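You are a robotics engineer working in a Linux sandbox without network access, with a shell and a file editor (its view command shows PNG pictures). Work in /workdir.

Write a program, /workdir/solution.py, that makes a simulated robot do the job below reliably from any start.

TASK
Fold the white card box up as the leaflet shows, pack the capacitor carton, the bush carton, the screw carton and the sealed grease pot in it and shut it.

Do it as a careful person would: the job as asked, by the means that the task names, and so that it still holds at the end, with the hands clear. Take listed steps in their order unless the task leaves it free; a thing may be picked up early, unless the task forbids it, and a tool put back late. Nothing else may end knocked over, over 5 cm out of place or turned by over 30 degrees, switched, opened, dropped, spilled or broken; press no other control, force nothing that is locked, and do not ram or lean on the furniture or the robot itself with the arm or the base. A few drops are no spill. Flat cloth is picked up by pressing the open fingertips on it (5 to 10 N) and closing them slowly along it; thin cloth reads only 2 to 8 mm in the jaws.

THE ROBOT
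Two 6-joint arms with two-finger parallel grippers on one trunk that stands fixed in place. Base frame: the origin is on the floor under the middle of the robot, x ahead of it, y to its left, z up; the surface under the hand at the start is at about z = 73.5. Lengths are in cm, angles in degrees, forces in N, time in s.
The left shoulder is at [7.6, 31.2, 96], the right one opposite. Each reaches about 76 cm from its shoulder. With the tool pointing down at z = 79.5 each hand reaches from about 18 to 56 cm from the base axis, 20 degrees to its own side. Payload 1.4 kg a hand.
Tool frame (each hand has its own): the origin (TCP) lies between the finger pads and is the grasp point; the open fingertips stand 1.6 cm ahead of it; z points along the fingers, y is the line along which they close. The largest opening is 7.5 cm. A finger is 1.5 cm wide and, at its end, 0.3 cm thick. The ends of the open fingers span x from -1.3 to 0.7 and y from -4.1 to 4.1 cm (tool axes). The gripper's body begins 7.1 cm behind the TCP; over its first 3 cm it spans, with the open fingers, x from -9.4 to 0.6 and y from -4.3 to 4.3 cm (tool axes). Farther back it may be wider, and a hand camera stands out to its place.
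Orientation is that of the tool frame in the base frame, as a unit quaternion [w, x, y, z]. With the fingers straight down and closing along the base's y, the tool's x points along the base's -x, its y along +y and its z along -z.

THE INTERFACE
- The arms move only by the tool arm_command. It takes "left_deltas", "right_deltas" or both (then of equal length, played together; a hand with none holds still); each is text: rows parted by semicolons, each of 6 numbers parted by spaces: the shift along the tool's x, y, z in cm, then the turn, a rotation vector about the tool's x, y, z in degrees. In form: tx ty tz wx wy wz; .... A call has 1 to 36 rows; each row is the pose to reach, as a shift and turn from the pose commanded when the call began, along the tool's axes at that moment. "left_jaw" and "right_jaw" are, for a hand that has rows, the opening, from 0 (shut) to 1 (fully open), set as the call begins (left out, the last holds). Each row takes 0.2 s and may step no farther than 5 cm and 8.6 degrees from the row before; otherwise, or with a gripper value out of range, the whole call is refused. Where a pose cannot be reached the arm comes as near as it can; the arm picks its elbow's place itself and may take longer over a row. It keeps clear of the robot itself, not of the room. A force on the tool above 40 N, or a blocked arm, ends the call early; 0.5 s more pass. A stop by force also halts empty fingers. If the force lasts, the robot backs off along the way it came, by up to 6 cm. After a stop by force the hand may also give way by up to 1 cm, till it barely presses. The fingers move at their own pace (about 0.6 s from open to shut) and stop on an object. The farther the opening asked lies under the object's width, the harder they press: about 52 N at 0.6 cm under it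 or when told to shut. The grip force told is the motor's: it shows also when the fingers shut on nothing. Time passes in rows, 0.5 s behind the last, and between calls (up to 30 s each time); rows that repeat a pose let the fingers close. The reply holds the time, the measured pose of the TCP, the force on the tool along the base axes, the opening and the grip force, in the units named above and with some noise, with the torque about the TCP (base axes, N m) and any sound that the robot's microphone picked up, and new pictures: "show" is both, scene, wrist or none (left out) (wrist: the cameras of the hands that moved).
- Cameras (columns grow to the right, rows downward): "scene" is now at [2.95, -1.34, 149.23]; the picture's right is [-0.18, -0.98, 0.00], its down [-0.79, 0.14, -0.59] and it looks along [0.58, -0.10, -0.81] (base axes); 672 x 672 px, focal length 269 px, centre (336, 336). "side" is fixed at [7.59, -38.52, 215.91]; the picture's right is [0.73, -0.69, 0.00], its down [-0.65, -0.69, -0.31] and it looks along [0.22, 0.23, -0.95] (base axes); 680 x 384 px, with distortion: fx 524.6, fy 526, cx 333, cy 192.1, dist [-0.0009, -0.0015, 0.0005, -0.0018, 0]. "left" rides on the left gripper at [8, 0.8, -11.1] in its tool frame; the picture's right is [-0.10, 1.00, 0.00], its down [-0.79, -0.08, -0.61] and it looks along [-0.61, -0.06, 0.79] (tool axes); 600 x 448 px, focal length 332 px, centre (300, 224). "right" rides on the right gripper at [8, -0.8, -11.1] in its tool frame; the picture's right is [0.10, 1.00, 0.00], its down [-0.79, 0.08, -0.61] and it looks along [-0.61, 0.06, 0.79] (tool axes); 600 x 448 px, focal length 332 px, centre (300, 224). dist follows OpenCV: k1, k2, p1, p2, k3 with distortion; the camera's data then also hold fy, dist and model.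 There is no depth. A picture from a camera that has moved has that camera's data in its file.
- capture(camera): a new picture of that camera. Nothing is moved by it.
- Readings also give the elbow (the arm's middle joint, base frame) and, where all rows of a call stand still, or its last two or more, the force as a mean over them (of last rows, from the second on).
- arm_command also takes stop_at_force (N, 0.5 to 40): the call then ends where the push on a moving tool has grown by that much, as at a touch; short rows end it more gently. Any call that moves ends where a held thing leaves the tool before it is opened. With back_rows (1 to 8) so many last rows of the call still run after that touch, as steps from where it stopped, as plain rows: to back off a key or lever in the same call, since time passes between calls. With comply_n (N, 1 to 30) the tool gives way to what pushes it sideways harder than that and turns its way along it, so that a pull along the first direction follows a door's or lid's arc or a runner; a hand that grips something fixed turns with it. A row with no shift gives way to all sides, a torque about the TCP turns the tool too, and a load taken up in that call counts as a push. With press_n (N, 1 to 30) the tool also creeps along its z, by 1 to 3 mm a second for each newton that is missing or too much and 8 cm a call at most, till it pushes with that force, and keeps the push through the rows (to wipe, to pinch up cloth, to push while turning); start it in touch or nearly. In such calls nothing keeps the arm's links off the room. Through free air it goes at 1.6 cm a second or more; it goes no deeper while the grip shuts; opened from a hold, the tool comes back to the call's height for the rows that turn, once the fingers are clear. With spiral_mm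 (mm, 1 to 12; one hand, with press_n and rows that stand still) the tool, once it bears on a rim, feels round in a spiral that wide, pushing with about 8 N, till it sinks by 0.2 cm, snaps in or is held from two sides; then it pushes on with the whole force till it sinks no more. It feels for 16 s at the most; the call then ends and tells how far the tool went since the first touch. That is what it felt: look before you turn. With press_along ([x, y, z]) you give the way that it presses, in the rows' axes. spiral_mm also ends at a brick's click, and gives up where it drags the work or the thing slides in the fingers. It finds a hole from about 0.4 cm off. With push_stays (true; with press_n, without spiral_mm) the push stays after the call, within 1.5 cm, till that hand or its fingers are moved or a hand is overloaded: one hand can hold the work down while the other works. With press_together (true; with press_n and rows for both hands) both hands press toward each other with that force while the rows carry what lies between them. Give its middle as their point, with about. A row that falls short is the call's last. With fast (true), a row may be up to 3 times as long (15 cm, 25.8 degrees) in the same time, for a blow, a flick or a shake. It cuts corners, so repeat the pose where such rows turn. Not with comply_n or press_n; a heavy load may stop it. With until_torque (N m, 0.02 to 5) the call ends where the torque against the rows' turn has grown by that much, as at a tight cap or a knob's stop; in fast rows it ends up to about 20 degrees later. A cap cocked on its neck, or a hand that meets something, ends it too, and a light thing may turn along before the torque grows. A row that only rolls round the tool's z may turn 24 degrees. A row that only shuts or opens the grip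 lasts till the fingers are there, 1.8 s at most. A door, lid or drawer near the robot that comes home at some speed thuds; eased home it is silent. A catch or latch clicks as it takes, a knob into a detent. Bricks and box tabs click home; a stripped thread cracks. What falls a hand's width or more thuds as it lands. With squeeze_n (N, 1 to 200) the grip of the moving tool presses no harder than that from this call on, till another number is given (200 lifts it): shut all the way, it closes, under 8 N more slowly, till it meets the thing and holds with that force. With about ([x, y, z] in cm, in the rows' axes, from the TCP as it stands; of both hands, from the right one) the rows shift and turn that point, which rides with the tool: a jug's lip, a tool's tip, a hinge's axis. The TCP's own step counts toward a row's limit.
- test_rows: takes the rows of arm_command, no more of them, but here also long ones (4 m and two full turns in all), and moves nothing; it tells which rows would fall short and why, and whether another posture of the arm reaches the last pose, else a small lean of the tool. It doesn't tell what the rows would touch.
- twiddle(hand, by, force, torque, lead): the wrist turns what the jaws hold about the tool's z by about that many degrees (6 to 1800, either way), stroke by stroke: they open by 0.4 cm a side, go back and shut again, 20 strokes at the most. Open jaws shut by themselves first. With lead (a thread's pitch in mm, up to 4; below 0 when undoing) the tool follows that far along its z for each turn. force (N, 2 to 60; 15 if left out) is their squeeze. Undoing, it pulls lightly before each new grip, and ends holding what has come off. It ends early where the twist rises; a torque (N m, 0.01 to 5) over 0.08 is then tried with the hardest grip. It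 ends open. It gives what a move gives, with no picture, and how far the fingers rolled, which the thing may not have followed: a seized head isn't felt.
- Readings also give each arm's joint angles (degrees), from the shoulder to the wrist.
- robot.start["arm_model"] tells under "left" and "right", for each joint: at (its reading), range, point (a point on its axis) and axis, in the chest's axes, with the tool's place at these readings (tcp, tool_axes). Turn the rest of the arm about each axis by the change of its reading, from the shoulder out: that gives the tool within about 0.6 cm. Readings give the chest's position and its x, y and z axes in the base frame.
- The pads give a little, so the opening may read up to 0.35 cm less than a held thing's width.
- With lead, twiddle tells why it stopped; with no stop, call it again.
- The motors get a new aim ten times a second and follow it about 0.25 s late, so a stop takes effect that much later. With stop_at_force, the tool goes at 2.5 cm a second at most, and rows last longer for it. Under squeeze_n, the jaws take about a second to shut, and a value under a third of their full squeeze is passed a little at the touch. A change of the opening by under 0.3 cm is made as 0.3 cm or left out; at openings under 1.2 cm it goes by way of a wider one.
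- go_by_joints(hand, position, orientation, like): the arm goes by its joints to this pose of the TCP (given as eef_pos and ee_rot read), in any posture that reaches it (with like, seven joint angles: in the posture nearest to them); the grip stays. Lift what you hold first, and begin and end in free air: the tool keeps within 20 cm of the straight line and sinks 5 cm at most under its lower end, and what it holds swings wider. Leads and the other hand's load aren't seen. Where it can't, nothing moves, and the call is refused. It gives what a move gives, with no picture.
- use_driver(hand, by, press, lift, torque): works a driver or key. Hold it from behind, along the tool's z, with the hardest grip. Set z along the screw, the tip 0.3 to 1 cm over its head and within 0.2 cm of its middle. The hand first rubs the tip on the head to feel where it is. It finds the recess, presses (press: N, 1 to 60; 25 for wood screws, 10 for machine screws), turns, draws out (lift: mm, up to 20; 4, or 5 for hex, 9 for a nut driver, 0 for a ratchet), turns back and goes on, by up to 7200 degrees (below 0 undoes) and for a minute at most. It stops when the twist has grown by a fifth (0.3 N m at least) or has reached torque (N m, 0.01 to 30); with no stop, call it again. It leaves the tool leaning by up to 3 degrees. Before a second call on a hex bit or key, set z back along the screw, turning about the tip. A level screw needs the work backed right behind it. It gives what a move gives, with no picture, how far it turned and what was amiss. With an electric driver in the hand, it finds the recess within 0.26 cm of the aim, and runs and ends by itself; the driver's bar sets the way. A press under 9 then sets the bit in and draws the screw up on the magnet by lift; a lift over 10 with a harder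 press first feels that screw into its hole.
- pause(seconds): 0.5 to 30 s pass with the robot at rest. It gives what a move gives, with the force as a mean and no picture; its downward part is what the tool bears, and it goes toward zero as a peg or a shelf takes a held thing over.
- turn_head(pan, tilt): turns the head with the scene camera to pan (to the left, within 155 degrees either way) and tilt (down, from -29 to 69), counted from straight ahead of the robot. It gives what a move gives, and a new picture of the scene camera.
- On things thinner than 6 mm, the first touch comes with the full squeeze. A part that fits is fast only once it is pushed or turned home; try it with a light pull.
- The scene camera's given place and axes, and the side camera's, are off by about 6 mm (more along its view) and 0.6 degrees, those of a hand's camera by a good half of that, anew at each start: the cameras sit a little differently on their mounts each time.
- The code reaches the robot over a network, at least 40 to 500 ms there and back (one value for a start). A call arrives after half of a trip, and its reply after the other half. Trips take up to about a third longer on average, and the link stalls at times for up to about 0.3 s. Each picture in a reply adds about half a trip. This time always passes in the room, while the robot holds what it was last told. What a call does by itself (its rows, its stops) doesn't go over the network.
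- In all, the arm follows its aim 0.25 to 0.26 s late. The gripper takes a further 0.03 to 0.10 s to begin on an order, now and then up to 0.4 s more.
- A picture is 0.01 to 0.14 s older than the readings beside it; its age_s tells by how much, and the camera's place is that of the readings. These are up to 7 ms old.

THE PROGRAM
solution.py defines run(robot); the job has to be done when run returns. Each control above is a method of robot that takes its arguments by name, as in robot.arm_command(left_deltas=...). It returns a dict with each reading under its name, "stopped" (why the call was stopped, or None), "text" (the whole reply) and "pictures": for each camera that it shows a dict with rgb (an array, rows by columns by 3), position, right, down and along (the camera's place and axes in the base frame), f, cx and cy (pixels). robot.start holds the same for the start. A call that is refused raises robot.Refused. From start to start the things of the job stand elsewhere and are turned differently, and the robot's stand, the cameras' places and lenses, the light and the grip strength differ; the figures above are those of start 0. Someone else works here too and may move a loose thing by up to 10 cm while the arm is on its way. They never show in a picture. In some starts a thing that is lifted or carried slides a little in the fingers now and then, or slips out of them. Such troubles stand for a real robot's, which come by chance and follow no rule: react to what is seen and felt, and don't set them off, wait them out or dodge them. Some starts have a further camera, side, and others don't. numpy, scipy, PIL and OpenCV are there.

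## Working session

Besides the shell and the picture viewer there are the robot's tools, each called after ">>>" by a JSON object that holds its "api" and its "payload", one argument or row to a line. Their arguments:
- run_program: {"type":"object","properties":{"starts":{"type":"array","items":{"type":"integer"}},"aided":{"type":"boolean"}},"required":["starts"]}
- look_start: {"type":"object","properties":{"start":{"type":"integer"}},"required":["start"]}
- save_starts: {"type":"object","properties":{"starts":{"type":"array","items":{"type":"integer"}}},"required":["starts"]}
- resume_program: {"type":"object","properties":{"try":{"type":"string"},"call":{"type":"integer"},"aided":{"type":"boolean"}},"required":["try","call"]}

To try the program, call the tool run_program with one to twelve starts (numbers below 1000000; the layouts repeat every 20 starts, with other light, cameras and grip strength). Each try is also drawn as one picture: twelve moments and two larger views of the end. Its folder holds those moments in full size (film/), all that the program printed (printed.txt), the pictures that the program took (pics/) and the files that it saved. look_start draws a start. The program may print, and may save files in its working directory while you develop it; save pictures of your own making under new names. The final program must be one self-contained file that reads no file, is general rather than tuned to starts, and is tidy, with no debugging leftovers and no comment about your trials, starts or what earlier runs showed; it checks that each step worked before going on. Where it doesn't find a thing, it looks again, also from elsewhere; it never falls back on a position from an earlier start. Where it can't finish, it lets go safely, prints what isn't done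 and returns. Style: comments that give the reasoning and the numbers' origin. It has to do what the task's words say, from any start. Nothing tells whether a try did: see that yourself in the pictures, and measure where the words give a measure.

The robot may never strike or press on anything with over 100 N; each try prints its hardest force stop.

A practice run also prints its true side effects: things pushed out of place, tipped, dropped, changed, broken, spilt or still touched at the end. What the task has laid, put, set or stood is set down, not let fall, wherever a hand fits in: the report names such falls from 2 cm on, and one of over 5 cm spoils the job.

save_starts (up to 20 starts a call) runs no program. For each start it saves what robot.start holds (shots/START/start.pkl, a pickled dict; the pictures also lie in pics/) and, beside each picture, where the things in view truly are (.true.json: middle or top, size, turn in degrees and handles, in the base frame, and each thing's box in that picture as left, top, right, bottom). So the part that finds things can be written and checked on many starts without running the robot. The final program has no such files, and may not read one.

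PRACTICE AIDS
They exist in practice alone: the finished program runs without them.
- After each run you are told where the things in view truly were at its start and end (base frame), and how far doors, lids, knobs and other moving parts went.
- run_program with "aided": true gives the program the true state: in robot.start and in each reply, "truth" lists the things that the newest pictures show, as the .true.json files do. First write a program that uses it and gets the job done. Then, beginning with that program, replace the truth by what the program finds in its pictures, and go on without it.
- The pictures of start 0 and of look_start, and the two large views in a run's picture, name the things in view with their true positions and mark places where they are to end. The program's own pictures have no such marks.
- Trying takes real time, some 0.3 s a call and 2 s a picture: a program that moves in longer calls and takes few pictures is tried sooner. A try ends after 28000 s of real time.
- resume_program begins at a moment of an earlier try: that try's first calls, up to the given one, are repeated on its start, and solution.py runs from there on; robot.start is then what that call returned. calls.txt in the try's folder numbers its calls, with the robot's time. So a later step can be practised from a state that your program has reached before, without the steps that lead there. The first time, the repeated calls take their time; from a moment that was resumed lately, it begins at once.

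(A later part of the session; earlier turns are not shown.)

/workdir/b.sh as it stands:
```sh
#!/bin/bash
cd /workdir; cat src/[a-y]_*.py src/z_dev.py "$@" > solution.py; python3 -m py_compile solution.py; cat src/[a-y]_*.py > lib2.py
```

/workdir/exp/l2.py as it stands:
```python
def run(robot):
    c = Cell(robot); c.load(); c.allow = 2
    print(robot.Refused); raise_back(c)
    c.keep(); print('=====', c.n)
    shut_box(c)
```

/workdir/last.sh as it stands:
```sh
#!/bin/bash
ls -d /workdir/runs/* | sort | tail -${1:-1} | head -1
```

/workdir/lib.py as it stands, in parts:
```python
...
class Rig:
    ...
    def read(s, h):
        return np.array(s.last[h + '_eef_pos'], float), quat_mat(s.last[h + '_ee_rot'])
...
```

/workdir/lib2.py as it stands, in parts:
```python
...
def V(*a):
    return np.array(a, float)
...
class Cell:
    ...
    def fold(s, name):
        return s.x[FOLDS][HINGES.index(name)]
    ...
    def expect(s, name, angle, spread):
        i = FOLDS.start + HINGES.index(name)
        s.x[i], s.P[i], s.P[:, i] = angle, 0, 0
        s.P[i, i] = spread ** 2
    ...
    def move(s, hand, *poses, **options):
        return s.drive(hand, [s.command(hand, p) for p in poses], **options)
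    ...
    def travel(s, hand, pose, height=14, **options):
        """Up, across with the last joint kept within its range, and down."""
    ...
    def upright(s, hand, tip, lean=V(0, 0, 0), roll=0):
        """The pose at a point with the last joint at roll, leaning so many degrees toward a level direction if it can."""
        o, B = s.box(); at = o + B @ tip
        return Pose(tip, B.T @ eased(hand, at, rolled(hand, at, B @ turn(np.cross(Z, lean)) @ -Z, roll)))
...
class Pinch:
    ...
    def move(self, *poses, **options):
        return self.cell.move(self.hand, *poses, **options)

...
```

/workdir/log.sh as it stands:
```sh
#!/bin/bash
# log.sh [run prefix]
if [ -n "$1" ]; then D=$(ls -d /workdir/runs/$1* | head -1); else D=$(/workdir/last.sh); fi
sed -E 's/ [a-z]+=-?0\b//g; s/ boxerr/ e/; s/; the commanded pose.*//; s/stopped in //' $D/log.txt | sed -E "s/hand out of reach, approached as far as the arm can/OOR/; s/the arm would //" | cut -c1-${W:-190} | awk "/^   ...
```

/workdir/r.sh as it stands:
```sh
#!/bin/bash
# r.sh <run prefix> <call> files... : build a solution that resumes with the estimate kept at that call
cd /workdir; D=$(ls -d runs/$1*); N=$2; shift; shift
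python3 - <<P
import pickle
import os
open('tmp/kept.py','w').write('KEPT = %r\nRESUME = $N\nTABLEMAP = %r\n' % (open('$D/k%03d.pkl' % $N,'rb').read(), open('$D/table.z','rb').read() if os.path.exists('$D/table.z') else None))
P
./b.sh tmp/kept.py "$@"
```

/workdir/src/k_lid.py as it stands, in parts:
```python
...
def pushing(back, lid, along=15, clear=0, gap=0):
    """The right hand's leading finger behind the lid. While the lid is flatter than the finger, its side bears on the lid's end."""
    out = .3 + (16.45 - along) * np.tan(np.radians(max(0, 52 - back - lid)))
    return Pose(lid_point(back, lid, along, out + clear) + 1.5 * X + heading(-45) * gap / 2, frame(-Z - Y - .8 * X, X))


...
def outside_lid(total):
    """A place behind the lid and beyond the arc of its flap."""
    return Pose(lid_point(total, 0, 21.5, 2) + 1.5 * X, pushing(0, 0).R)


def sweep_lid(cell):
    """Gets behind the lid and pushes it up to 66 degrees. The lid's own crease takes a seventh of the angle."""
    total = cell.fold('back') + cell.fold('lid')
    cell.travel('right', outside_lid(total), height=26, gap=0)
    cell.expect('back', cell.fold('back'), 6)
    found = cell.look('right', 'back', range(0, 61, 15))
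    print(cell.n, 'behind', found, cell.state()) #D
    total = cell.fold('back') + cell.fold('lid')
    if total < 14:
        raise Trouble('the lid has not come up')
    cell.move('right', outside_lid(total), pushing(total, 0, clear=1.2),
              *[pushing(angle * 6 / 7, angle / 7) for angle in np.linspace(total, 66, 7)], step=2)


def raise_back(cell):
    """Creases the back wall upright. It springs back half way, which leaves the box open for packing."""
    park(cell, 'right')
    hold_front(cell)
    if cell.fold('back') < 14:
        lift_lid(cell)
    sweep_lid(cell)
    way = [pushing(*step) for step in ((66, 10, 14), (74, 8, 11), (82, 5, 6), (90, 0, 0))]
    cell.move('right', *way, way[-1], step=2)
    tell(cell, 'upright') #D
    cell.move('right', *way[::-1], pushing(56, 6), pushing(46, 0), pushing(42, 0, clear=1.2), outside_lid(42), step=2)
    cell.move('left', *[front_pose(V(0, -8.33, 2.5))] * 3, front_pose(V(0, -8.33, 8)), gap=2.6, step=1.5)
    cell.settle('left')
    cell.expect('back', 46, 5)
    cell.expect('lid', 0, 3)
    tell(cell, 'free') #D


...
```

>>> {"api": "resume_program", "payload": {
  "try": "072_start8",
  "call": 452,
  "aided": true
}}

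```text
start 8: the program ran to its end; ended at 807 s after 33 calls; force stops 0; side effects: kitbox front is still touched; kitbox inner is still touched; kitbox lid is still touched; picture: runs/081_start8/film.png
truly, at the start (base frame, cm): white card box middle [40.6, -18.4, 73.6], turned -178.0 degrees; capacitor carton middle [55.3, 15.7, 75.8], turned -123.0 degrees; white card box inside top [40.6, -18.6, 73.8], turned -178.0 degrees; bush carton middle [46.4, 13.2, 75.7], turned -123.0 degrees; screw carton middle [46.1, 21.8, 75.6], turned -123.0 degrees; sealed grease pot middle [38.1, 18.7, 75.7], turned -123.0 degrees; white card box right front ear middle [28.4, -7.6, 73.6], turned to -0.0 degrees (shut 90.0, open 0.0); white card box right side middle [28.8, -18.9, 73.6], turned to -0.0 degrees (shut 90.0, open 0.0); white card box front wall middle [40.2, -7.1, 73.6], turned to -0.0 degrees (shut 90.0, open 0.0); white card box wall top middle [40.1, -4.1, 73.6], turned to -0.0 degrees (shut 90.0, open 0.0); white card box inner wall middle [40.0, -1.2, 73.6], turned to -0.0 degrees (shut 90.0, open 0.0); white card box right back ear middle [29.2, -30.1, 73.6], turned to 0.0 degrees (shut 90.0, open 0.0); white card box back wall middle [41.0, -29.8, 73.6], turned to -0.0 degrees (shut 90.0, open 0.0); white card box left front ear middle [52.0, -6.8, 73.6], turned to -0.0 degrees (shut 90.0, open 0.0); white card box left side middle [52.4, -18.0, 73.6], turned to 0.0 degrees (shut 90.0, open 0.0); white card box right lid wing middle [30.6, -41.3, 73.6], turned to 0.0 degrees (shut 90.0, open 0.0)
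truly, at the end (base frame, cm): white card box middle [42.7, -21.1, 73.6], turned -178.0 degrees; capacitor carton middle [55.3, 15.7, 75.8], turned -123.0 degrees; white card box inside top [42.7, -21.3, 73.8], turned -178.0 degrees; bush carton middle [46.4, 13.2, 75.7], turned -123.0 degrees; screw carton middle [46.1, 21.8, 75.6], turned -123.0 degrees; sealed grease pot middle [38.1, 18.7, 75.7], turned -123.0 degrees; white card box inner wall middle [42.4, -13.1, 76.5], turned to 101.0 degrees (shut 90.0, open 0.0); white card box front wall middle [42.4, -12.4, 76.3], turned to 89.8 degrees (shut 90.0, open 0.0); white card box wall top middle [42.4, -12.8, 79.0], turned to 79.4 degrees (shut 90.0, open 0.0); white card box lid middle [43.0, -30.9, 87.0], turned to 7.1 degrees (shut 90.0, open 0.0); white card box right lid wing middle [34.2, -29.2, 87.5], turned to 88.9 degrees (shut 90.0, open 0.0); white card box back wall middle [43.0, -30.2, 76.3], turned to 80.8 degrees (shut 90.0, open 0.0); white card box right back ear middle [36.7, -29.7, 76.4], turned to 88.9 degrees (shut 90.0, open 0.0); white card box right side middle [33.5, -21.4, 76.3], turned to 88.8 degrees (shut 90.0, open 0.0); white card box left lid wing middle [51.6, -28.5, 87.5], turned to 91.6 degrees (shut 90.0, open 0.0); white card box lid flap middle [43.0, -29.3, 96.3], turned to 61.8 degrees (shut 90.0, open 0.0)
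truly, parts that move: white card box right front ear turns from 90 (shut) to 0 (open) degrees: -0 at the start, -0 to -0 on the way, -0 at the end; white card box right side turns from 90 (shut) to 0 (open) degrees: -0 at the start, -0 to 88.8 on the way, 88.8 at the end; white card box front wall turns from 90 (shut) to 0 (open) degrees: -0 at the start, -0 to 90 on the way, 89.8 at the end; white card box wall top turns from 90 (shut) to 0 (open) degrees: -0 at the start, -0 to 79.8 on the way, 79.4 at the end; white card box inner wall turns from 90 (shut) to 0 (open) degrees: -0 at the start, -0 to 101 on the way, 101 at the end; white card box right back ear turns from 90 (shut) to 0 (open) degrees: 0 at the start, 0 to 88.9 on the way, 88.9 at the end; white card box back wall turns from 90 (shut) to 0 (open) degrees: -0 at the start, -0 to 80.8 on the way, 80.8 at the end; white card box left front ear turns from 90 (shut) to 0 (open) degrees: -0 at the start, -0 to 89.6 on the way, 89.6 at the end
```

```bash
cd /workdir && W=200 ./log.sh 081_start8 | head -40
```

```text
463 lifted R [28.83 15.93] [ 6. -4. -3.] L [-8.39  2.41] [-1.  3. -0.] box [-0.15 -0.47] back 0 lid -0 flap 62 nw 89 fw 92
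465 outside R [34.26  7.84] [  6. -10.   1.] L [-8.39  2.42] [-2.  2.  0.] box [-0.15 -0.47] back 0 lid -1 flap 62 nw 89 fw 92
467 start R [28.44  4.9 ] [-4.  7. -2.] L [-8.39  2.41] [-1.  1.  0.] box [-0.15 -0.47] back 0 lid -1 flap 62 nw 89 fw 92
469 36 R [25.87 10.78] [-3.  6. -2.] L [-8.39  2.41] [-1.  2.  0.] box [-0.15 -0.47] back 0 lid 1 flap 62 nw 89 fw 92
471 51 R [22.49 14.94] [-3.  4. -2.] L [-8.39  2.41] [-2.  2.  0.] box [-0.15 -0.47] back 0 lid 4 flap 62 nw 89 fw 92
473 66 R [18.35 17.88] [-3.  6. -0.] L [-8.4   2.41] [-1.  2. -0.] box [-0.15 -0.47] back 0 lid 6 flap 62 nw 89 fw 92
475 (66, 10, 14) R [14.82 18.23] [-3.  5. -0.] L [-8.41  2.43] [-3.  5.  1.] box [-0.15 -0.37] back 0 lid 8 flap 62 nw 89 fw 92
477 (70, 9, 12.5) R [13.43 17.05] [-4.  5.  0.] L [-8.42  2.43] [-3.  4. -0.] box [-0.15 -0.37] back 70 lid 9 flap 62 nw 89 fw 92
479 (74, 8, 11) R [12.14 15.88] [-4.  4. -1.] L [-8.42  2.42] [-0.  1.  1.] box [-0.15 -0.37] back 73 lid 9 flap 62 nw 89 fw 92
481 (77, 7, 9) R [11.34 14.21] [ 4. -1.  1.] L [-8.43  2.42] [-1.  1.  0.] box [-0.15 -0.37] back 76 lid 9 flap 62 nw 89 fw 92
483 (80, 6, 7) R [10.62 12.24] [1. 1. 2.] L [-8.43  2.42] [-1.  1.  0.] box [-0.15 -0.37] back 78 lid 8 flap 62 nw 89 fw 92
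485 (83, 4, 5) R [10.16 10.31] [1. 1. 2.] L [-8.43  2.42] [-1.  1. -1.] box [-0.15 -0.37] back 81 lid 7 flap 62 nw 89 fw 92
```

```bash
cd /workdir
python3 - <<'E'
def sub(f, a, b, n=1):
    s = open(f).read(); assert a in s, (f, a); open(f, 'w').write(s.replace(a, b, n))
f = 'src/k_lid.py'
sub(f, """    total = cell.fold('back') + cell.fold('lid')
    cell.travel('right', outside_lid(total), height=26, gap=0)
    cell.expect('back', cell.fold('back'), 6)
""", """    cell.travel('right', cell.upright('right', V(3, 18, 23)), height=23, gap=0)
    cell.expect('back', cell.fold('back'), 6)
""")
sub(f, """    cell.move('right', outside_lid(total), pushing(total, 0, clear=1.2),
              *[pushing(angle * 6 / 7, angle / 7) for angle in np.linspace(total, 66, 7)], step=2)""", """    cell.travel('right', outside_lid(total), height=outside_lid(total).tip[2] + 7)
    cell.move('right', pushing(total, 0, clear=1.2), *[pushing(angle * 6 / 7, angle / 7) for angle in np.linspace(total, 66, 7)], step=2)""")
sub(f, "((66, 10, 14), (74, 8, 11), (82, 5, 6), (90, 0, 0))", "((66, 9, 14), (74, 9, 11.5), (83, 8, 8.5))")
sub(f, "pushing(56, 6), pushing(46, 0), pushing(42, 0, clear=1.2), outside_lid(42), step=2)", "pushing(56, 5), pushing(45, 0), pushing(40, 0, clear=1.2), outside_lid(40), step=2)")
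sub(f, "cell.expect('back', 46, 5)", "cell.expect('back', 43, 5)")
E
./r.sh 072_start8 452 exp/l2.py
```

```text
(no output)
```

>>> {"api": "resume_program", "payload": {
  "try": "072_start8",
  "call": 452,
  "aided": true
}}

```text
start 8: the program ran to its end; ended at 891 s after 75 calls; force stops 0; side effects: none; picture: runs/082_start8/film.png
truly, at the start (base frame, cm): white card box middle [40.6, -18.4, 73.6], turned -178.0 degrees; capacitor carton middle [55.3, 15.7, 75.8], turned -123.0 degrees; white card box inside top [40.6, -18.6, 73.8], turned -178.0 degrees; bush carton middle [46.4, 13.2, 75.7], turned -123.0 degrees; screw carton middle [46.1, 21.8, 75.6], turned -123.0 degrees; sealed grease pot middle [38.1, 18.7, 75.7], turned -123.0 degrees; white card box right front ear middle [28.4, -7.6, 73.6], turned to -0.0 degrees (shut 90.0, open 0.0); white card box right side middle [28.8, -18.9, 73.6], turned to -0.0 degrees (shut 90.0, open 0.0); white card box front wall middle [40.2, -7.1, 73.6], turned to -0.0 degrees (shut 90.0, open 0.0); white card box wall top middle [40.1, -4.1, 73.6], turned to -0.0 degrees (shut 90.0, open 0.0); white card box inner wall middle [40.0, -1.2, 73.6], turned to -0.0 degrees (shut 90.0, open 0.0); white card box right back ear middle [29.2, -30.1, 73.6], turned to 0.0 degrees (shut 90.0, open 0.0); white card box back wall middle [41.0, -29.8, 73.6], turned to -0.0 degrees (shut 90.0, open 0.0); white card box left front ear middle [52.0, -6.8, 73.6], turned to -0.0 degrees (shut 90.0, open 0.0); white card box left side middle [52.4, -18.0, 73.6], turned to 0.0 degrees (shut 90.0, open 0.0); white card box right lid wing middle [30.6, -41.3, 73.6], turned to 0.0 degrees (shut 90.0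, open 0.0)
truly, at the end (base frame, cm): white card box middle [43.4, -20.3, 73.7], turned -176.0 degrees; capacitor carton middle [55.3, 15.7, 75.8], turned -123.0 degrees; white card box inside top [43.4, -20.5, 73.8], turned -176.0 degrees; bush carton middle [46.4, 13.2, 75.7], turned -123.0 degrees; screw carton middle [46.1, 21.8, 75.6], turned -123.0 degrees; sealed grease pot middle [38.1, 18.7, 75.7], turned -123.0 degrees; white card box right back ear middle [37.7, -29.1, 76.3], turned to 89.6 degrees (shut 90.0, open 0.0); white card box back wall middle [44.0, -29.1, 76.3], turned to 87.5 degrees (shut 90.0, open 0.0); white card box right lid wing middle [34.7, -21.2, 77.1], turned to 88.8 degrees (shut 90.0, open 0.0); white card box right side middle [34.2, -20.9, 76.3], turned to 89.1 degrees (shut 90.0, open 0.0); white card box lid middle [43.4, -21.0, 79.2], turned to 91.0 degrees (shut 90.0, open 0.0); white card box left back ear middle [50.2, -28.2, 76.3], turned to 89.6 degrees (shut 90.0, open 0.0); white card box left lid wing middle [52.1, -20.1, 77.1], turned to 90.9 degrees (shut 90.0, open 0.0); spares board middle [47.1, 16.9, 74.1], turned -123.0 degrees; white card box wall top middle [42.8, -12.0, 79.0], turned to 76.1 degrees (shut 90.0, open 0.0); white card box left side middle [52.6, -19.7, 76.3], turned to 89.1 degrees (shut 90.0, open 0.0)
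truly, parts that move: white card box right front ear turns from 90 (shut) to 0 (open) degrees: -0 at the start, -0 to 89.6 on the way, 89.6 at the end; white card box right side turns from 90 (shut) to 0 (open) degrees: -0 at the start, -0 to 89.1 on the way, 89.1 at the end; white card box front wall turns from 90 (shut) to 0 (open) degrees: -0 at the start, -0 to 90 on the way, 89.6 at the end; white card box wall top turns from 90 (shut) to 0 (open) degrees: -0 at the start, -0 to 79.8 on the way, 76.1 at the end; white card box inner wall turns from 90 (shut) to 0 (open) degrees: -0 at the start, -0 to 102.9 on the way, 102.9 at the end; white card box right back ear turns from 90 (shut) to 0 (open) degrees: 0 at the start, 0 to 90.1 on the way, 89.6 at the end; white card box back wall turns from 90 (shut) to 0 (open) degrees: -0 at the start, -0 to 90.5 on the way, 87.5 at the end; white card box left front ear turns from 90 (shut) to 0 (open) degrees: -0 at the start, -0 to -0 on the way, -0 at the end
```

```bash
cd /workdir && W=200 ./log.sh 082_start8 | head -40
```

```text
<class '__main__.Refused'>
465 behind True [front 90/90 top 83/80 inner 180/180 back 20/20 flap 62/62 near 88/89 nf 90/? nb 89/88 nw 89/89 far 89/89 ff 90/? fb 91/90 fw 92/92] e 0.1 0.2 0.9 m197
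469 upright R [ 9.82 13.75] [-2.  3. -0.] L [-8.54  2.43] [ 0.  0. -0.] box [-0.11 -0.23] back 81 lid 10 flap 62 nw 89 fw 92
472 free R [30.38 15.92] [ 3. -5. -0.] L [-8.36  7.82] [-4.  9.  0.] box [-0.11 -0.23] back 81 lid -0 flap 62 nw 89 fw 92
===== 472
479 behind True [front 89/90 top 83/78 inner 180/180 back 27/27 flap 62/62 near 89/89 nf 90/? nb 89/89 nw 89/89 far 89/89 ff 90/? fb 90/90 fw 93/92] e 0.4 0.2 -0.1 m199
484 guide R [13.53 13.99] [-2.  2. -0.] L [-8.7   4.76] [-3.  2. -0.] box [-0.31 -0.45] back 73 lid 6 flap 62 nw 89 fw 92
   ! 485 row 10 (left hand): the held thing left the tool
487 cornered R [6.15 5.51] [0. 5. 3.] L [-8.79  4.7 ] [ 0. -0.  1.] box [0.19 0.15] back 90 lid 64 flap 61 nw 89 fw 92
   ! 488 row 3 (left hand): the held thing left the tool
490 seen True [front 90/90 top 83/76 inner 180/179 back 90/90 lid 62/61 flap 60/61 near 86/89 nf 90/90 nb 88/90 nw 89/89 far 89/89 ff 90/? fb 90/90 fw 93/92] e 0.2 -0.2 0.3 m85 1.1192347613629106
491 seen R [6.43 5.6 ] [-1.  1.  0.] L [-12.67  10.96] [ 1. -2. -1.] box [-0.19  0.16] back 90 lid 61 flap 61 nw 89 fw 92
495 down R [6.24 5.43] [ 2. -0.  0.] L [-6.15 10.12] [-1. -1.  2.] box [-0.09 -0.24] back 90 lid 68 flap 74 nw 89 fw 92
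498 tuck (70, 86) R [6.24 5.43] [3. 0. 3.] L [-5.62  9.71] [ 2. -5.  0.] box [-0.1  -0.21] back 89 lid 70 flap 82 nw 89 fw 92
501 tuck (70, 96) R [6.24 5.41] [4. 2. 2.] L [-5.08  9.74] [ 0. -1.  2.] box [-0.12 -0.18] back 88 lid 71 flap 91 nw 89 fw 92
504 tuck (71, 104) R [6.24 5.37] [2. 0. 2.] L [-4.84  9.36] [ 3. -8.  3.] box [-0.05 -0.11] back 86 lid 74 flap 94 nw 89 fw 92
507 tuck (72, 108) R [6.24 5.37] [2. 1. 1.] L [-4.49  9.01] [ 4. -8.  1.] box [-0.09 -0.09] back 86 lid 76 flap 102 nw 89 fw 91
510 tuck (74, 108) R [6.24 5.36] [2. 1. 2.] L [-4.62  8.46] [-3.  3.  0.] box [-0.09 -0.09] back 86 lid 78 flap 105 nw 89 fw 91
513 tuck (77, 106) R [6.24 5.36] [1. 2. 1.] L [-4.83  8.1 ] [-3.  3.  1.] box [-0.1  -0.08] back 86 lid 79 flap 107 nw 89 fw 91
516 tuck (80, 100) R [6.24 5.37] [2. 0. 2.] L [-5.27  7.66] [ 1. -3.  1.] box [-0.19 -0.04] back 88 lid 80 flap 112 nw 89 fw 91
519 shut R [6.22 5.37] [ 1. -1. -0.] L [-7.52  5.11] [0. 1. 3.] box [-0.09  0.26] back 88 lid 91 flap 89 nw 89 fw 91
522 off R [14.26 15.47] [-0. -2. -3.] L [-7.74 10.63] [-2.  2. -1.] box [-0.09  0.26] back 88 lid 91 flap 89 nw 89 fw 91
524 final True [front 90/90 top 83/76 inner 180/179 back 89/88 lid 92/91 flap 87/89 near 86/89 nf 88/90 nb 88/90 nw 89/89 far 89/89 ff 90/? fb 90/90 fw 93/91] e -0.1 -0.7 -1.0 m44 2.4950419871231126
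527 parked R [26.04 24.07] [-1.  1.  1.] L [-69.75  24.04] [ 3.  3. -1.] box [0.06 0.66] back 88 lid 91 flap 89 nw 89 fw 91
```

```bash
cd /workdir; ./b.sh
```

```text
(no output)
```

>>> {"api": "run_program", "payload": {
  "starts": [40,41,43,46,49,52,55,57],
  "aided": true
}}

```text
start 40: the program ran to its end; ended at 806 s after 409 calls; force stops 0; side effects: kitbox on the floor; picture: runs/083_start40/film.png
truly, at the start (base frame, cm): white card box middle [50.9, -21.1, 73.6], turned 151.0 degrees; capacitor carton middle [58.8, 26.7, 75.8], turned -54.0 degrees; white card box inside top [50.8, -21.2, 73.8], turned 151.0 degrees; bush carton middle [58.0, 17.5, 75.7], turned -54.0 degrees; screw carton middle [49.8, 20.3, 75.6], turned -54.0 degrees; sealed grease pot middle [49.8, 11.7, 75.7], turned -54.0 degrees; white card box right side middle [40.6, -15.3, 73.6], turned to 0.0 degrees (shut 90.0, open 0.0); white card box right back ear middle [35.1, -25.1, 73.6], turned to 0.0 degrees (shut 90.0, open 0.0); white card box right front ear middle [46.1, -5.5, 73.6], turned to -0.0 degrees (shut 90.0, open 0.0); white card box right lid wing middle [30.5, -35.4, 73.6], turned to 0.0 degrees (shut 90.0, open 0.0); white card box back wall middle [45.3, -30.9, 73.6], turned to -0.0 degrees (shut 90.0, open 0.0); white card box front wall middle [56.4, -11.2, 73.6], turned to -0.0 degrees (shut 90.0, open 0.0); white card box wall top middle [57.9, -8.6, 73.6], turned to -0.0 degrees (shut 90.0, open 0.0); white card box inner wall middle [59.3, -6.0, 73.6], turned to -0.0 degrees (shut 90.0, open 0.0); white card box lid middle [40.1, -40.4, 73.6], turned to -0.0 degrees (shut 90.0, open 0.0); white card box left side middle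 [61.2, -26.9, 73.6], turned to -0.0 degrees (shut 90.0, open 0.0)
truly, at the end (base frame, cm): white card box middle [31.4, -42.0, 12.1], turned -66.0 degrees; capacitor carton middle [58.8, 26.7, 75.8], turned -54.0 degrees; bush carton middle [58.0, 17.5, 75.7], turned -54.0 degrees; screw carton middle [49.8, 20.3, 75.6], turned -54.0 degrees; sealed grease pot middle [49.8, 11.7, 75.7], turned -54.0 degrees; spares board middle [54.7, 19.5, 74.1], turned -54.0 degrees
truly, parts that move: white card box right side turns from 90 (shut) to 0 (open) degrees: 0 at the start, -0.1 to 143.8 on the way, 88.7 at the end; white card box right back ear turns from 90 (shut) to 0 (open) degrees: 0 at the start, -15.5 to 167.3 on the way, 89.7 at the end; white card box right front ear turns from 90 (shut) to 0 (open) degrees: -0 at the start, -15.4 to 169.9 on the way, 89.6 at the end; white card box right lid wing turns from 90 (shut) to 0 (open) degrees: 0 at the start, 0 to 0 on the way, -0 at the end; white card box back wall turns from 90 (shut) to 0 (open) degrees: -0 at the start, -0.2 to 0.1 on the way, 0.1 at the end; white card box front wall turns from 90 (shut) to 0 (open) degrees: -0 at the start, -0.1 to 90.6 on the way, 89.5 at the end; white card box wall top turns from 90 (shut) to 0 (open) degrees: -0 at the start, -0.1 to 80.7 on the way, 80.7 at the end; white card box inner wall turns from 90 (shut) to 0 (open) degrees: -0 at the start, -0 to 125.9 on the way, 98.4 at the end

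start 41: the program ran to its end; ended at 686 s after 399 calls; force stops 0; side effects: none; picture: runs/083_start41/film.png
truly, at the start (base frame, cm): white card box middle [37.6, -16.0, 73.6], turned 172.0 degrees; capacitor carton middle [46.7, 17.5, 75.8], turned -127.0 degrees; white card box inside top [37.5, -16.1, 73.8], turned 172.0 degrees; bush carton middle [37.7, 15.5, 75.7], turned -127.0 degrees; screw carton middle [38.0, 24.1, 75.6], turned -127.0 degrees; sealed grease pot middle [29.8, 21.5, 75.7], turned -127.0 degrees; white card box right front ear middle [27.4, -3.2, 73.6], turned to -0.0 degrees (shut 90.0, open 0.0); white card box right side middle [25.9, -14.3, 73.6], turned to -0.0 degrees (shut 90.0, open 0.0); white card box front wall middle [39.1, -4.8, 73.6], turned to -0.0 degrees (shut 90.0, open 0.0); spares board middle [38.6, 19.2, 74.1], turned -127.0 degrees; white card box wall top middle [39.6, -1.8, 73.6], turned to -0.0 degrees (shut 90.0, open 0.0); white card box inner wall middle [40.0, 1.1, 73.6], turned to -0.0 degrees (shut 90.0, open 0.0); white card box right back ear middle [24.3, -25.5, 73.6], turned to 0.0 degrees (shut 90.0, open 0.0); white card box back wall middle [36.0, -27.2, 73.6], turned to -0.0 degrees (shut 90.0, open 0.0); white card box left front ear middle [50.8, -6.5, 73.6], turned to -0.0 degrees (shut 90.0, open 0.0); white card box left side middle [49.3, -17.6, 73.6], turned to 0.0 degrees (shut 90.0, open 0.0)
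truly, at the end (base frame, cm): white card box middle [44.7, -18.0, 73.7], turned -170.0 degrees; capacitor carton middle [46.7, 17.5, 75.8], turned -127.0 degrees; white card box inside top [44.8, -18.1, 73.8], turned -170.0 degrees; bush carton middle [37.7, 15.5, 75.7], turned -127.0 degrees; screw carton middle [38.0, 24.1, 75.6], turned -127.0 degrees; white card box right back ear middle [39.6, -27.3, 76.7], turned to 89.8 degrees (shut 90.0, open 0.0); white card box right front ear middle [36.8, -10.7, 76.7], turned to 86.7 degrees (shut 90.0, open 0.0); white card box inner wall middle [42.9, -7.7, 78.9], turned to 73.4 degrees (shut 90.0, open 0.0); white card box right side middle [35.3, -19.6, 76.3], turned to 82.0 degrees (shut 90.0, open 0.0); white card box back wall middle [46.7, -29.1, 73.7], turned to 0.0 degrees (shut 90.0, open 0.0); white card box wall top middle [42.6, -5.4, 77.5], turned to 40.0 degrees (shut 90.0, open 0.0); white card box left back ear middle [52.5, -25.1, 76.5], turned to 89.8 degrees (shut 90.0, open 0.0); white card box front wall middle [42.9, -7.4, 75.4], turned to 41.0 degrees (shut 90.0, open 0.0); white card box left side middle [54.0, -16.3, 76.3], turned to 85.2 degrees (shut 90.0, open 0.0); white card box left front ear middle [49.6, -8.5, 76.5], turned to 86.7 degrees (shut 90.0, open 0.0); white card box lid middle [48.5, -39.8, 73.6], turned to -0.0 degrees (shut 90.0, open 0.0)
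truly, parts that move: white card box right front ear turns from 90 (shut) to 0 (open) degrees: -0 at the start, -9.5 to 163.4 on the way, 86.7 at the end; white card box right side turns from 90 (shut) to 0 (open) degrees: -0 at the start, -0 to 141.3 on the way, 82 at the end; white card box front wall turns from 90 (shut) to 0 (open) degrees: -0 at the start, -0.1 to 90.6 on the way, 41 at the end; white card box wall top turns from 90 (shut) to 0 (open) degrees: -0 at the start, -1.5 to 69.7 on the way, 40 at the end; white card box inner wall turns from 90 (shut) to 0 (open) degrees: -0 at the start, -0 to 124.8 on the way, 73.4 at the end; white card box right back ear turns from 90 (shut) to 0 (open) degrees: 0 at the start, -9.6 to 168.8 on the way, 89.8 at the end; white card box back wall turns from 90 (shut) to 0 (open) degrees: -0 at the start, -2.1 to 0.1 on the way, 0 at the end; white card box left front ear turns from 90 (shut) to 0 (open) degrees: -0 at the start, -23.4 to 164.9 on the way, 86.7 at the end

start 43: the program ran to its end; ended at 1105 s after 599 calls; force stops 0; side effects: none; picture: runs/083_start43/film.png
truly, at the start (base frame, cm): white card box middle [35.9, -12.2, 73.6], turned 179.0 degrees; capacitor carton middle [47.0, 20.0, 75.8], turned -112.0 degrees; white card box inside top [35.9, -12.4, 73.8], turned 179.0 degrees; bush carton middle [38.8, 15.7, 75.7], turned -112.0 degrees; screw carton middle [36.7, 24.1, 75.6], turned -112.0 degrees; sealed grease pot middle [29.5, 19.4, 75.7], turned -112.0 degrees; white card box right front ear middle [24.2, -0.7, 73.6], turned to -0.0 degrees (shut 90.0, open 0.0); spares board middle [38.7, 19.5, 74.1], turned -112.0 degrees; white card box right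 side middle [24.0, -12.0, 73.6], turned to 0.0 degrees (shut 90.0, open 0.0); white card box front wall middle [36.0, -0.9, 73.6], turned to -0.0 degrees (shut 90.0, open 0.0); white card box wall top middle [36.1, 2.1, 73.6], turned to -0.0 degrees (shut 90.0, open 0.0); white card box inner wall middle [36.1, 5.1, 73.6], turned to -0.0 degrees (shut 90.0, open 0.0); white card box right back ear middle [23.9, -23.2, 73.6], turned to 0.0 degrees (shut 90.0, open 0.0); white card box left front ear middle [47.8, -1.1, 73.6], turned to -0.0 degrees (shut 90.0, open 0.0); white card box back wall middle [35.7, -23.5, 73.6], turned to -0.0 degrees (shut 90.0, open 0.0); white card box left side middle [47.7, -12.4, 73.6], turned to 0.0 degrees (shut 90.0, open 0.0)
truly, at the end (base frame, cm): white card box middle [37.7, -8.8, 73.6], turned -179.0 degrees; capacitor carton middle [34.4, -6.6, 74.9], turned -29.0 degrees; white card box inside top [37.7, -9.0, 73.8], turned -179.0 degrees; bush carton middle [34.2, -13.1, 74.8], turned -14.0 degrees; spares board middle [38.7, 19.5, 74.1], turned -112.0 degrees; white card box right back ear middle [31.6, -17.2, 76.3], turned to 89.6 degrees (shut 90.0, open 0.0); white card box back wall middle [37.8, -17.6, 76.3], turned to 87.5 degrees (shut 90.0, open 0.0); white card box left back ear middle [44.1, -17.1, 76.3], turned to 89.7 degrees (shut 90.0, open 0.0)
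truly, parts that move: white card box right front ear turns from 90 (shut) to 0 (open) degrees: -0 at the start, -14.5 to 166.7 on the way, 89.6 at the end; white card box right side turns from 90 (shut) to 0 (open) degrees: 0 at the start, 0 to 143.6 on the way, 89.1 at the end; white card box front wall turns from 90 (shut) to 0 (open) degrees: -0 at the start, -0.3 to 90.6 on the way, 89.6 at the end; white card box wall top turns from 90 (shut) to 0 (open) degrees: -0 at the start, -0.4 to 80.7 on the way, 76.8 at the end; white card box inner wall turns from 90 (shut) to 0 (open) degrees: -0 at the start, -0 to 126 on the way, 102.3 at the end; white card box right back ear turns from 90 (shut) to 0 (open) degrees: 0 at the start, -14.7 to 168.1 on the way, 89.6 at the end; white card box left front ear turns from 90 (shut) to 0 (open) degrees: -0 at the start, -31.7 to 162.4 on the way, 89.6 at the end; white card box back wall turns from 90 (shut) to 0 (open) degrees: -0 at the start, -0.1 to 90.5 on the way, 87.5 at the end

start 46: the program ran to its end; ended at 793 s after 466 calls; force stops 5, the hardest at 51 N; side effects: none; picture: runs/083_start46/film.png
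truly, at the start (base frame, cm): white card box middle [46.7, -27.6, 73.6], turned -171.0 degrees; capacitor carton middle [59.6, 12.2, 75.8], turned -109.0 degrees; white card box inside top [46.7, -27.8, 73.8], turned -171.0 degrees; bush carton middle [51.7, 7.6, 75.7], turned -109.0 degrees; screw carton middle [49.3, 15.9, 75.6], turned -109.0 degrees; sealed grease pot middle [42.2, 10.9, 75.7], turned -109.0 degrees; white card box right front ear middle [33.3, -18.3, 73.6], turned to -0.0 degrees (shut 90.0, open 0.0); white card box right side middle [35.0, -29.4, 73.6], turned to 0.0 degrees (shut 90.0, open 0.0); white card box front wall middle [45.0, -16.4, 73.6], turned to -0.0 degrees (shut 90.0, open 0.0); white card box wall top middle [44.5, -13.5, 73.6], turned to -0.0 degrees (shut 90.0, open 0.0); white card box inner wall middle [44.1, -10.6, 73.6], turned to -0.0 degrees (shut 90.0, open 0.0); white card box right back ear middle [36.7, -40.5, 73.6], turned to 0.0 degrees (shut 90.0, open 0.0); white card box left front ear middle [56.6, -14.7, 73.6], turned to -0.0 degrees (shut 90.0, open 0.0); white card box back wall middle [48.4, -38.8, 73.6], turned to -0.0 degrees (shut 90.0, open 0.0); white card box left side middle [58.4, -25.8, 73.6], turned to 0.0 degrees (shut 90.0, open 0.0); white card box left back ear middle [60.1, -37.0, 73.6], turned to 0.0 degrees (shut 90.0, open 0.0)
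truly, at the end (base frame, cm): white card box middle [45.9, -22.4, 73.7], turned -171.0 degrees; capacitor carton middle [59.6, 12.2, 75.8], turned -109.0 degrees; white card box inside top [45.9, -22.6, 73.8], turned -171.0 degrees; bush carton middle [51.7, 7.6, 75.7], turned -109.0 degrees; screw carton middle [49.3, 15.9, 75.6], turned -109.0 degrees; sealed grease pot middle [42.2, 10.9, 75.7], turned -109.0 degrees; white card box left lid wing middle [59.9, -43.0, 73.7], turned to 0.3 degrees (shut 90.0, open 0.0); white card box lid middle [49.2, -44.3, 73.6], turned to 0.0 degrees (shut 90.0, open 0.0); white card box lid flap middle [50.8, -54.5, 73.7], turned to 0.1 degrees (shut 90.0, open 0.0); white card box left back ear middle [53.3, -29.7, 76.4], turned to 89.7 degrees (shut 90.0, open 0.0); white card box back wall middle [47.6, -33.6, 73.7], turned to -0.0 degrees (shut 90.0, open 0.0); white card box right lid wing middle [38.7, -46.3, 73.7], turned to 0.0 degrees (shut 90.0, open 0.0); white card box right back ear middle [40.9, -31.5, 76.4], turned to 90.8 degrees (shut 90.0, open 0.0); white card box left side middle [55.0, -21.0, 76.3], turned to 88.8 degrees (shut 90.0, open 0.0); white card box right side middle [36.8, -23.8, 76.3], turned to 88.8 degrees (shut 90.0, open 0.0); white card box left front ear middle [50.8, -13.2, 76.4], turned to 89.6 degrees (shut 90.0, open 0.0)
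truly, parts that move: white card box right front ear turns from 90 (shut) to 0 (open) degrees: -0 at the start, -13.6 to 164.6 on the way, 89.6 at the end; white card box right side turns from 90 (shut) to 0 (open) degrees: 0 at the start, 0 to 142.9 on the way, 88.8 at the end; white card box front wall turns from 90 (shut) to 0 (open) degrees: -0 at the start, -0.2 to 90.6 on the way, 89.6 at the end; white card box wall top turns from 90 (shut) to 0 (open) degrees: -0 at the start, -1.6 to 80.1 on the way, 80.1 at the end; white card box inner wall turns from 90 (shut) to 0 (open) degrees: -0 at the start, -0 to 126.3 on the way, 99 at the end; white card box right back ear turns from 90 (shut) to 0 (open) degrees: 0 at the start, -13.8 to 167 on the way, 90.8 at the end; white card box left front ear turns from 90 (shut) to 0 (open) degrees: -0 at the start, -25.2 to 164.8 on the way, 89.6 at the end; white card box back wall turns from 90 (shut) to 0 (open) degrees: -0 at the start, -0.6 to 0.1 on the way, -0 at the end

start 49: the program ran to its end; ended at 956 s after 489 calls; force stops 0; side effects: kb board was pushed out of place; picture: runs/083_start49/film.png
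truly, at the start (base frame, cm): white card box middle [40.3, -24.7, 73.6], turned -142.0 degrees; capacitor carton middle [38.6, 25.1, 75.8], turned 16.0 degrees; white card box inside top [40.5, -24.8, 73.8], turned -142.0 degrees; bush carton middle [47.0, 21.3, 75.7], turned 16.0 degrees; screw carton middle [41.7, 14.6, 75.6], turned 16.0 degrees; sealed grease pot middle [49.8, 11.7, 75.7], turned 16.0 degrees; white card box wall top middle [31.4, -13.4, 73.6], turned to -0.0 degrees (shut 90.0, open 0.0); white card box inner wall middle [29.6, -11.1, 73.6], turned to -0.0 degrees (shut 90.0, open 0.0); white card box front wall middle [33.3, -15.8, 73.6], turned to -0.0 degrees (shut 90.0, open 0.0); white card box right front ear middle [24.1, -23.2, 73.6], turned to -0.0 degrees (shut 90.0, open 0.0); white card box left front ear middle [42.6, -8.5, 73.6], turned to -0.0 degrees (shut 90.0, open 0.0); white card box right side middle [31.1, -32.0, 73.6], turned to 0.0 degrees (shut 90.0, open 0.0); white card box left side middle [49.6, -17.3, 73.6], turned to 0.0 degrees (shut 90.0, open 0.0); white card box back wall middle [47.4, -33.5, 73.6], turned to -0.0 degrees (shut 90.0, open 0.0); white card box right back ear middle [38.1, -40.8, 73.6], turned to 0.0 degrees (shut 90.0, open 0.0); white card box left back ear middle [56.6, -26.1, 73.6], turned to 0.0 degrees (shut 90.0, open 0.0)
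truly, at the end (base frame, cm): white card box middle [27.1, -0.2, 73.6], turned -131.0 degrees; capacitor carton middle [37.9, 31.1, 75.8], turned -2.0 degrees; white card box inside top [27.2, -0.3, 73.8], turned -131.0 degrees; bush carton middle [44.8, 24.9, 75.7], turned -2.0 degrees; screw carton middle [37.7, 20.1, 75.6], turned -1.0 degrees; sealed grease pot middle [44.5, 14.9, 75.7], turned -2.0 degrees; white card box lid flap middle [49.3, -19.7, 83.0], turned to 58.2 degrees (shut 90.0, open 0.0); white card box left lid wing middle [48.5, -7.6, 80.3], turned to 95.0 degrees (shut 90.0, open 0.0); white card box lid middle [43.1, -14.3, 78.2], turned to -1.7 degrees (shut 90.0, open 0.0); white card box right lid wing middle [37.1, -20.5, 80.3], turned to 91.4 degrees (shut 90.0, open 0.0); white card box back wall middle [35.5, -7.5, 74.6], turned to 20.9 degrees (shut 90.0, open 0.0); white card box left back ear middle [37.5, -1.0, 76.4], turned to 90.1 degrees (shut 90.0, open 0.0); white card box right back ear middle [29.2, -10.4, 76.4], turned to 90.9 degrees (shut 90.0, open 0.0); white card box left side middle [33.2, 6.7, 76.3], turned to 88.8 degrees (shut 90.0, open 0.0); white card box right side middle [21.0, -7.1, 76.3], turned to 88.8 degrees (shut 90.0, open 0.0); white card box wall top middle [20.8, 5.3, 79.0], turned to 77.3 degrees (shut 90.0, open 0.0)
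truly, parts that move: white card box wall top turns from 90 (shut) to 0 (open) degrees: -0 at the start, -0.1 to 79.4 on the way, 77.3 at the end; white card box inner wall turns from 90 (shut) to 0 (open) degrees: -0 at the start, -0 to 124.4 on the way, 101.8 at the end; white card box front wall turns from 90 (shut) to 0 (open) degrees: -0 at the start, -0.2 to 90.6 on the way, 89.6 at the end; white card box right front ear turns from 90 (shut) to 0 (open) degrees: -0 at the start, -16.8 to 164.9 on the way, 89.6 at the end; white card box left front ear turns from 90 (shut) to 0 (open) degrees: -0 at the start, -21.1 to 163.9 on the way, 89.6 at the end; white card box right side turns from 90 (shut) to 0 (open) degrees: 0 at the start, 0 to 144 on the way, 88.8 at the end; white card box left side turns from 90 (shut) to 0 (open) degrees: 0 at the start, 0 to 145.9 on the way, 88.8 at the end; white card box back wall turns from 90 (shut) to 0 (open) degrees: -0 at the start, -0.1 to 80.8 on the way, 20.9 at the end

start 52: the program ran to its end; ended at 1107 s after 666 calls; force stops 0; side effects: none; picture: runs/083_start52/film.png
truly, at the start (base frame, cm): white card box middle [25.9, -14.9, 73.6], turned 175.0 degrees; capacitor carton middle [33.6, 30.2, 75.8], turned -16.0 degrees; white card box inside top [25.9, -15.0, 73.8], turned 175.0 degrees; bush carton middle [38.7, 22.5, 75.7], turned -16.0 degrees; screw carton middle [30.6, 19.6, 75.6], turned -16.0 degrees; sealed grease pot middle [36.0, 12.9, 75.7], turned -16.0 degrees; white card box front wall middle [26.9, -3.6, 73.6], turned to -0.0 degrees (shut 90.0, open 0.0); white card box wall top middle [27.2, -0.6, 73.6], turned to -0.0 degrees (shut 90.0, open 0.0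); white card box inner wall middle [27.5, 2.3, 73.6], turned to -0.0 degrees (shut 90.0, open 0.0); white card box left front ear middle [38.7, -4.8, 73.6], turned to -0.0 degrees (shut 90.0, open 0.0); spares board middle [35.0, 22.0, 74.1], turned -16.0 degrees; white card box right front ear middle [15.2, -2.6, 73.6], turned to -0.0 degrees (shut 90.0, open 0.0); white card box left side middle [37.6, -16.0, 73.6], turned to -0.0 degrees (shut 90.0, open 0.0); white card box right side middle [14.1, -13.8, 73.6], turned to -0.0 degrees (shut 90.0, open 0.0); white card box back wall middle [24.8, -26.2, 73.6], turned to -0.0 degrees (shut 90.0, open 0.0); white card box left back ear middle [36.6, -27.2, 73.6], turned to 0.0 degrees (shut 90.0, open 0.0)
truly, at the end (base frame, cm): white card box middle [41.3, -7.7, 73.6], turned -176.0 degrees; capacitor carton middle [37.2, -5.3, 74.9], turned -26.0 degrees; white card box inside top [41.3, -7.9, 73.8], turned -176.0 degrees; bush carton middle [37.6, -12.4, 74.8], turned -11.0 degrees; screw carton middle [45.4, -4.7, 74.7], turned -146.0 degrees; sealed grease pot middle [45.2, -5.1, 76.6], turned -31.0 degrees; spares board middle [32.2, 25.5, 74.1], turned -32.0 degrees; white card box right back ear middle [35.7, -16.5, 76.3], turned to 89.7 degrees (shut 90.0, open 0.0); white card box back wall middle [42.0, -16.5, 76.3], turned to 87.5 degrees (shut 90.0, open 0.0); white card box left back ear middle [48.2, -15.6, 76.3], turned to 89.6 degrees (shut 90.0, open 0.0); white card box right lid wing middle [32.6, -8.7, 77.1], turned to 87.9 degrees (shut 90.0, open 0.0)
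truly, parts that move: white card box front wall turns from 90 (shut) to 0 (open) degrees: -0 at the start, -0.6 to 90.6 on the way, 89.7 at the end; white card box wall top turns from 90 (shut) to 0 (open) degrees: -0 at the start, -0.1 to 79.7 on the way, 75.5 at the end; white card box inner wall turns from 90 (shut) to 0 (open) degrees: -0 at the start, -0 to 124.9 on the way, 103.4 at the end; white card box left front ear turns from 90 (shut) to 0 (open) degrees: -0 at the start, -19.1 to 165.2 on the way, 89.6 at the end; white card box right front ear turns from 90 (shut) to 0 (open) degrees: -0 at the start, -16.6 to 164.9 on the way, 89.6 at the end; white card box left side turns from 90 (shut) to 0 (open) degrees: -0 at the start, -0 to 145.1 on the way, 88.8 at the end; white card box right side turns from 90 (shut) to 0 (open) degrees: -0 at the start, -0 to 144.2 on the way, 89.1 at the end; white card box back wall turns from 90 (shut) to 0 (open) degrees: -0 at the start, -0.1 to 90.5 on the way, 87.5 at the end

start 55: the program ran to its end; ended at 888 s after 502 calls; force stops 0; side effects: none; picture: runs/083_start55/film.png
truly, at the start (base frame, cm): white card box middle [49.1, -8.8, 73.6], turned -179.0 degrees; capacitor carton middle [37.7, 20.2, 75.8], turned 91.0 degrees; white card box inside top [49.1, -8.9, 73.8], turned -179.0 degrees; bush carton middle [43.6, 27.3, 75.7], turned 91.0 degrees; screw carton middle [48.7, 20.4, 75.6], turned 91.0 degrees; sealed grease pot middle [53.6, 27.5, 75.7], turned 91.0 degrees; white card box right front ear middle [37.1, 2.3, 73.6], turned to -0.0 degrees (shut 90.0, open 0.0); spares board middle [45.1, 23.9, 74.1], turned 91.0 degrees; white card box right side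 middle [37.3, -9.0, 73.6], turned to 0.0 degrees (shut 90.0, open 0.0); white card box right back ear middle [37.5, -20.2, 73.6], turned to 0.0 degrees (shut 90.0, open 0.0); white card box front wall middle [48.9, 2.6, 73.6], turned to -0.0 degrees (shut 90.0, open 0.0); white card box wall top middle [48.8, 5.6, 73.6], turned to -0.0 degrees (shut 90.0, open 0.0); white card box inner wall middle [48.8, 8.5, 73.6], turned to -0.0 degrees (shut 90.0, open 0.0); white card box back wall middle [49.3, -20.1, 73.6], turned to -0.0 degrees (shut 90.0, open 0.0); white card box right lid wing middle [38.7, -31.4, 73.6], turned to 0.0 degrees (shut 90.0, open 0.0); white card box left front ear middle [60.7, 2.7, 73.6], turned to -0.0 degrees (shut 90.0, open 0.0)
truly, at the end (base frame, cm): white card box middle [25.2, -3.6, 73.6], turned -125.0 degrees; capacitor carton middle [37.7, 20.2, 75.8], turned 91.0 degrees; white card box inside top [25.3, -3.7, 73.8], turned -125.0 degrees; bush carton middle [43.6, 27.3, 75.7], turned 91.0 degrees; screw carton middle [48.7, 20.4, 75.6], turned 91.0 degrees; sealed grease pot middle [53.6, 27.5, 75.7], turned 91.0 degrees; white card box lid flap middle [49.6, -20.9, 81.9], turned to 58.9 degrees (shut 90.0, open 0.0); white card box left lid wing middle [47.5, -9.0, 79.6], turned to 94.1 degrees (shut 90.0, open 0.0); white card box lid middle [42.8, -16.1, 77.5], turned to -2.6 degrees (shut 90.0, open 0.0); white card box right lid wing middle [37.5, -23.1, 79.6], turned to 89.7 degrees (shut 90.0, open 0.0); white card box back wall middle [34.3, -10.1, 74.5], turned to 18.4 degrees (shut 90.0, open 0.0); white card box left back ear middle [35.6, -3.3, 76.4], turned to 90.2 degrees (shut 90.0, open 0.0); white card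 box right back ear middle [28.3, -13.6, 76.4], turned to 90.1 degrees (shut 90.0, open 0.0); white card box left side middle [30.5, 3.9, 76.3], turned to 88.8 degrees (shut 90.0, open 0.0); white card box right side middle [19.8, -11.2, 76.3], turned to 88.8 degrees (shut 90.0, open 0.0); card box leaflet middle [76.2, -4.6, 86.8], turned -78.0 degrees
truly, parts that move: white card box right front ear turns from 90 (shut) to 0 (open) degrees: -0 at the start, -9.8 to 165.2 on the way, 89.6 at the end; white card box right side turns from 90 (shut) to 0 (open) degrees: 0 at the start, 0 to 139.5 on the way, 88.8 at the end; white card box right back ear turns from 90 (shut) to 0 (open) degrees: 0 at the start, -9.8 to 166.9 on the way, 90.1 at the end; white card box front wall turns from 90 (shut) to 0 (open) degrees: -0 at the start, -0.2 to 90.6 on the way, 89.6 at the end; white card box wall top turns from 90 (shut) to 0 (open) degrees: -0 at the start, -1.1 to 79.8 on the way, 77.5 at the end; white card box inner wall turns from 90 (shut) to 0 (open) degrees: -0 at the start, -0 to 124.9 on the way, 101.6 at the end; white card box back wall turns from 90 (shut) to 0 (open) degrees: -0 at the start, -0.2 to 80.8 on the way, 18.4 at the end; white card box right lid wing turns from 90 (shut) to 0 (open) degrees: 0 at the start, 0 to 164.5 on the way, 89.7 at the end

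start 57: the program ran to its end; ended at 1160 s after 648 calls; force stops 0; side effects: none; picture: runs/083_start57/film.png
truly, at the start (base frame, cm): white card box middle [33.2, -7.6, 73.6], turned 175.0 degrees; capacitor carton middle [36.4, 35.3, 75.8], turned 11.0 degrees; white card box inside top [33.2, -7.7, 73.8], turned 175.0 degrees; bush carton middle [44.5, 30.8, 75.7], turned 11.0 degrees; screw carton middle [38.6, 24.5, 75.6], turned 11.0 degrees; sealed grease pot middle [46.4, 21.0, 75.7], turned 11.0 degrees; white card box right side middle [21.5, -6.5, 73.6], turned to 0.0 degrees (shut 90.0, open 0.0); white card box right front ear middle [22.5, 4.7, 73.6], turned to -0.0 degrees (shut 90.0, open 0.0); white card box front wall middle [34.3, 3.7, 73.6], turned to -0.0 degrees (shut 90.0, open 0.0); white card box wall top middle [34.6, 6.7, 73.6], turned to -0.0 degrees (shut 90.0, open 0.0); spares board middle [41.3, 28.6, 74.1], turned 11.0 degrees; white card box inner wall middle [34.8, 9.6, 73.6], turned to -0.0 degrees (shut 90.0, open 0.0); white card box right back ear middle [20.4, -17.7, 73.6], turned to 0.0 degrees (shut 90.0, open 0.0); white card box back wall middle [32.2, -18.8, 73.6], turned to -0.0 degrees (shut 90.0, open 0.0); white card box left side middle [45.0, -8.7, 73.6], turned to 0.0 degrees (shut 90.0, open 0.0); white card box left front ear middle [46.0, 2.5, 73.6], turned to -0.0 degrees (shut 90.0, open 0.0)
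truly, at the end (base frame, cm): white card box middle [39.1, -7.0, 73.6], turned -177.0 degrees; capacitor carton middle [35.4, -4.9, 74.9], turned -26.0 degrees; white card box inside top [39.1, -7.2, 73.8], turned -177.0 degrees; bush carton middle [35.7, -11.4, 74.8], turned -10.0 degrees; screw carton middle [43.4, -4.1, 74.7], turned -86.0 degrees; sealed grease pot middle [43.3, -4.2, 76.6], turned -81.0 degrees; spares board middle [41.3, 28.6, 74.1], turned 11.0 degrees; white card box right back ear middle [33.3, -15.7, 76.3], turned to 89.6 degrees (shut 90.0, open 0.0); white card box back wall middle [39.6, -15.8, 76.3], turned to 87.5 degrees (shut 90.0, open 0.0); white card box left back ear middle [45.8, -15.0, 76.3], turned to 89.7 degrees (shut 90.0, open 0.0)
truly, parts that move: white card box right side turns from 90 (shut) to 0 (open) degrees: 0 at the start, 0 to 143.7 on the way, 89.1 at the end; white card box right front ear turns from 90 (shut) to 0 (open) degrees: -0 at the start, -15 to 166.3 on the way, 89.6 at the end; white card box front wall turns from 90 (shut) to 0 (open) degrees: -0 at the start, -0.2 to 90.6 on the way, 89.6 at the end; white card box wall top turns from 90 (shut) to 0 (open) degrees: -0 at the start, -0.1 to 80.7 on the way, 77.2 at the end; white card box inner wall turns from 90 (shut) to 0 (open) degrees: -0 at the start, -0.1 to 124.6 on the way, 101.8 at the end; white card box right back ear turns from 90 (shut) to 0 (open) degrees: 0 at the start, -15.1 to 167.6 on the way, 89.6 at the end; white card box back wall turns from 90 (shut) to 0 (open) degrees: -0 at the start, -0.2 to 90.5 on the way, 87.5 at the end; white card box left side turns from 90 (shut) to 0 (open) degrees: 0 at the start, 0 to 143.7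 on the way, 88.6 at the end
```

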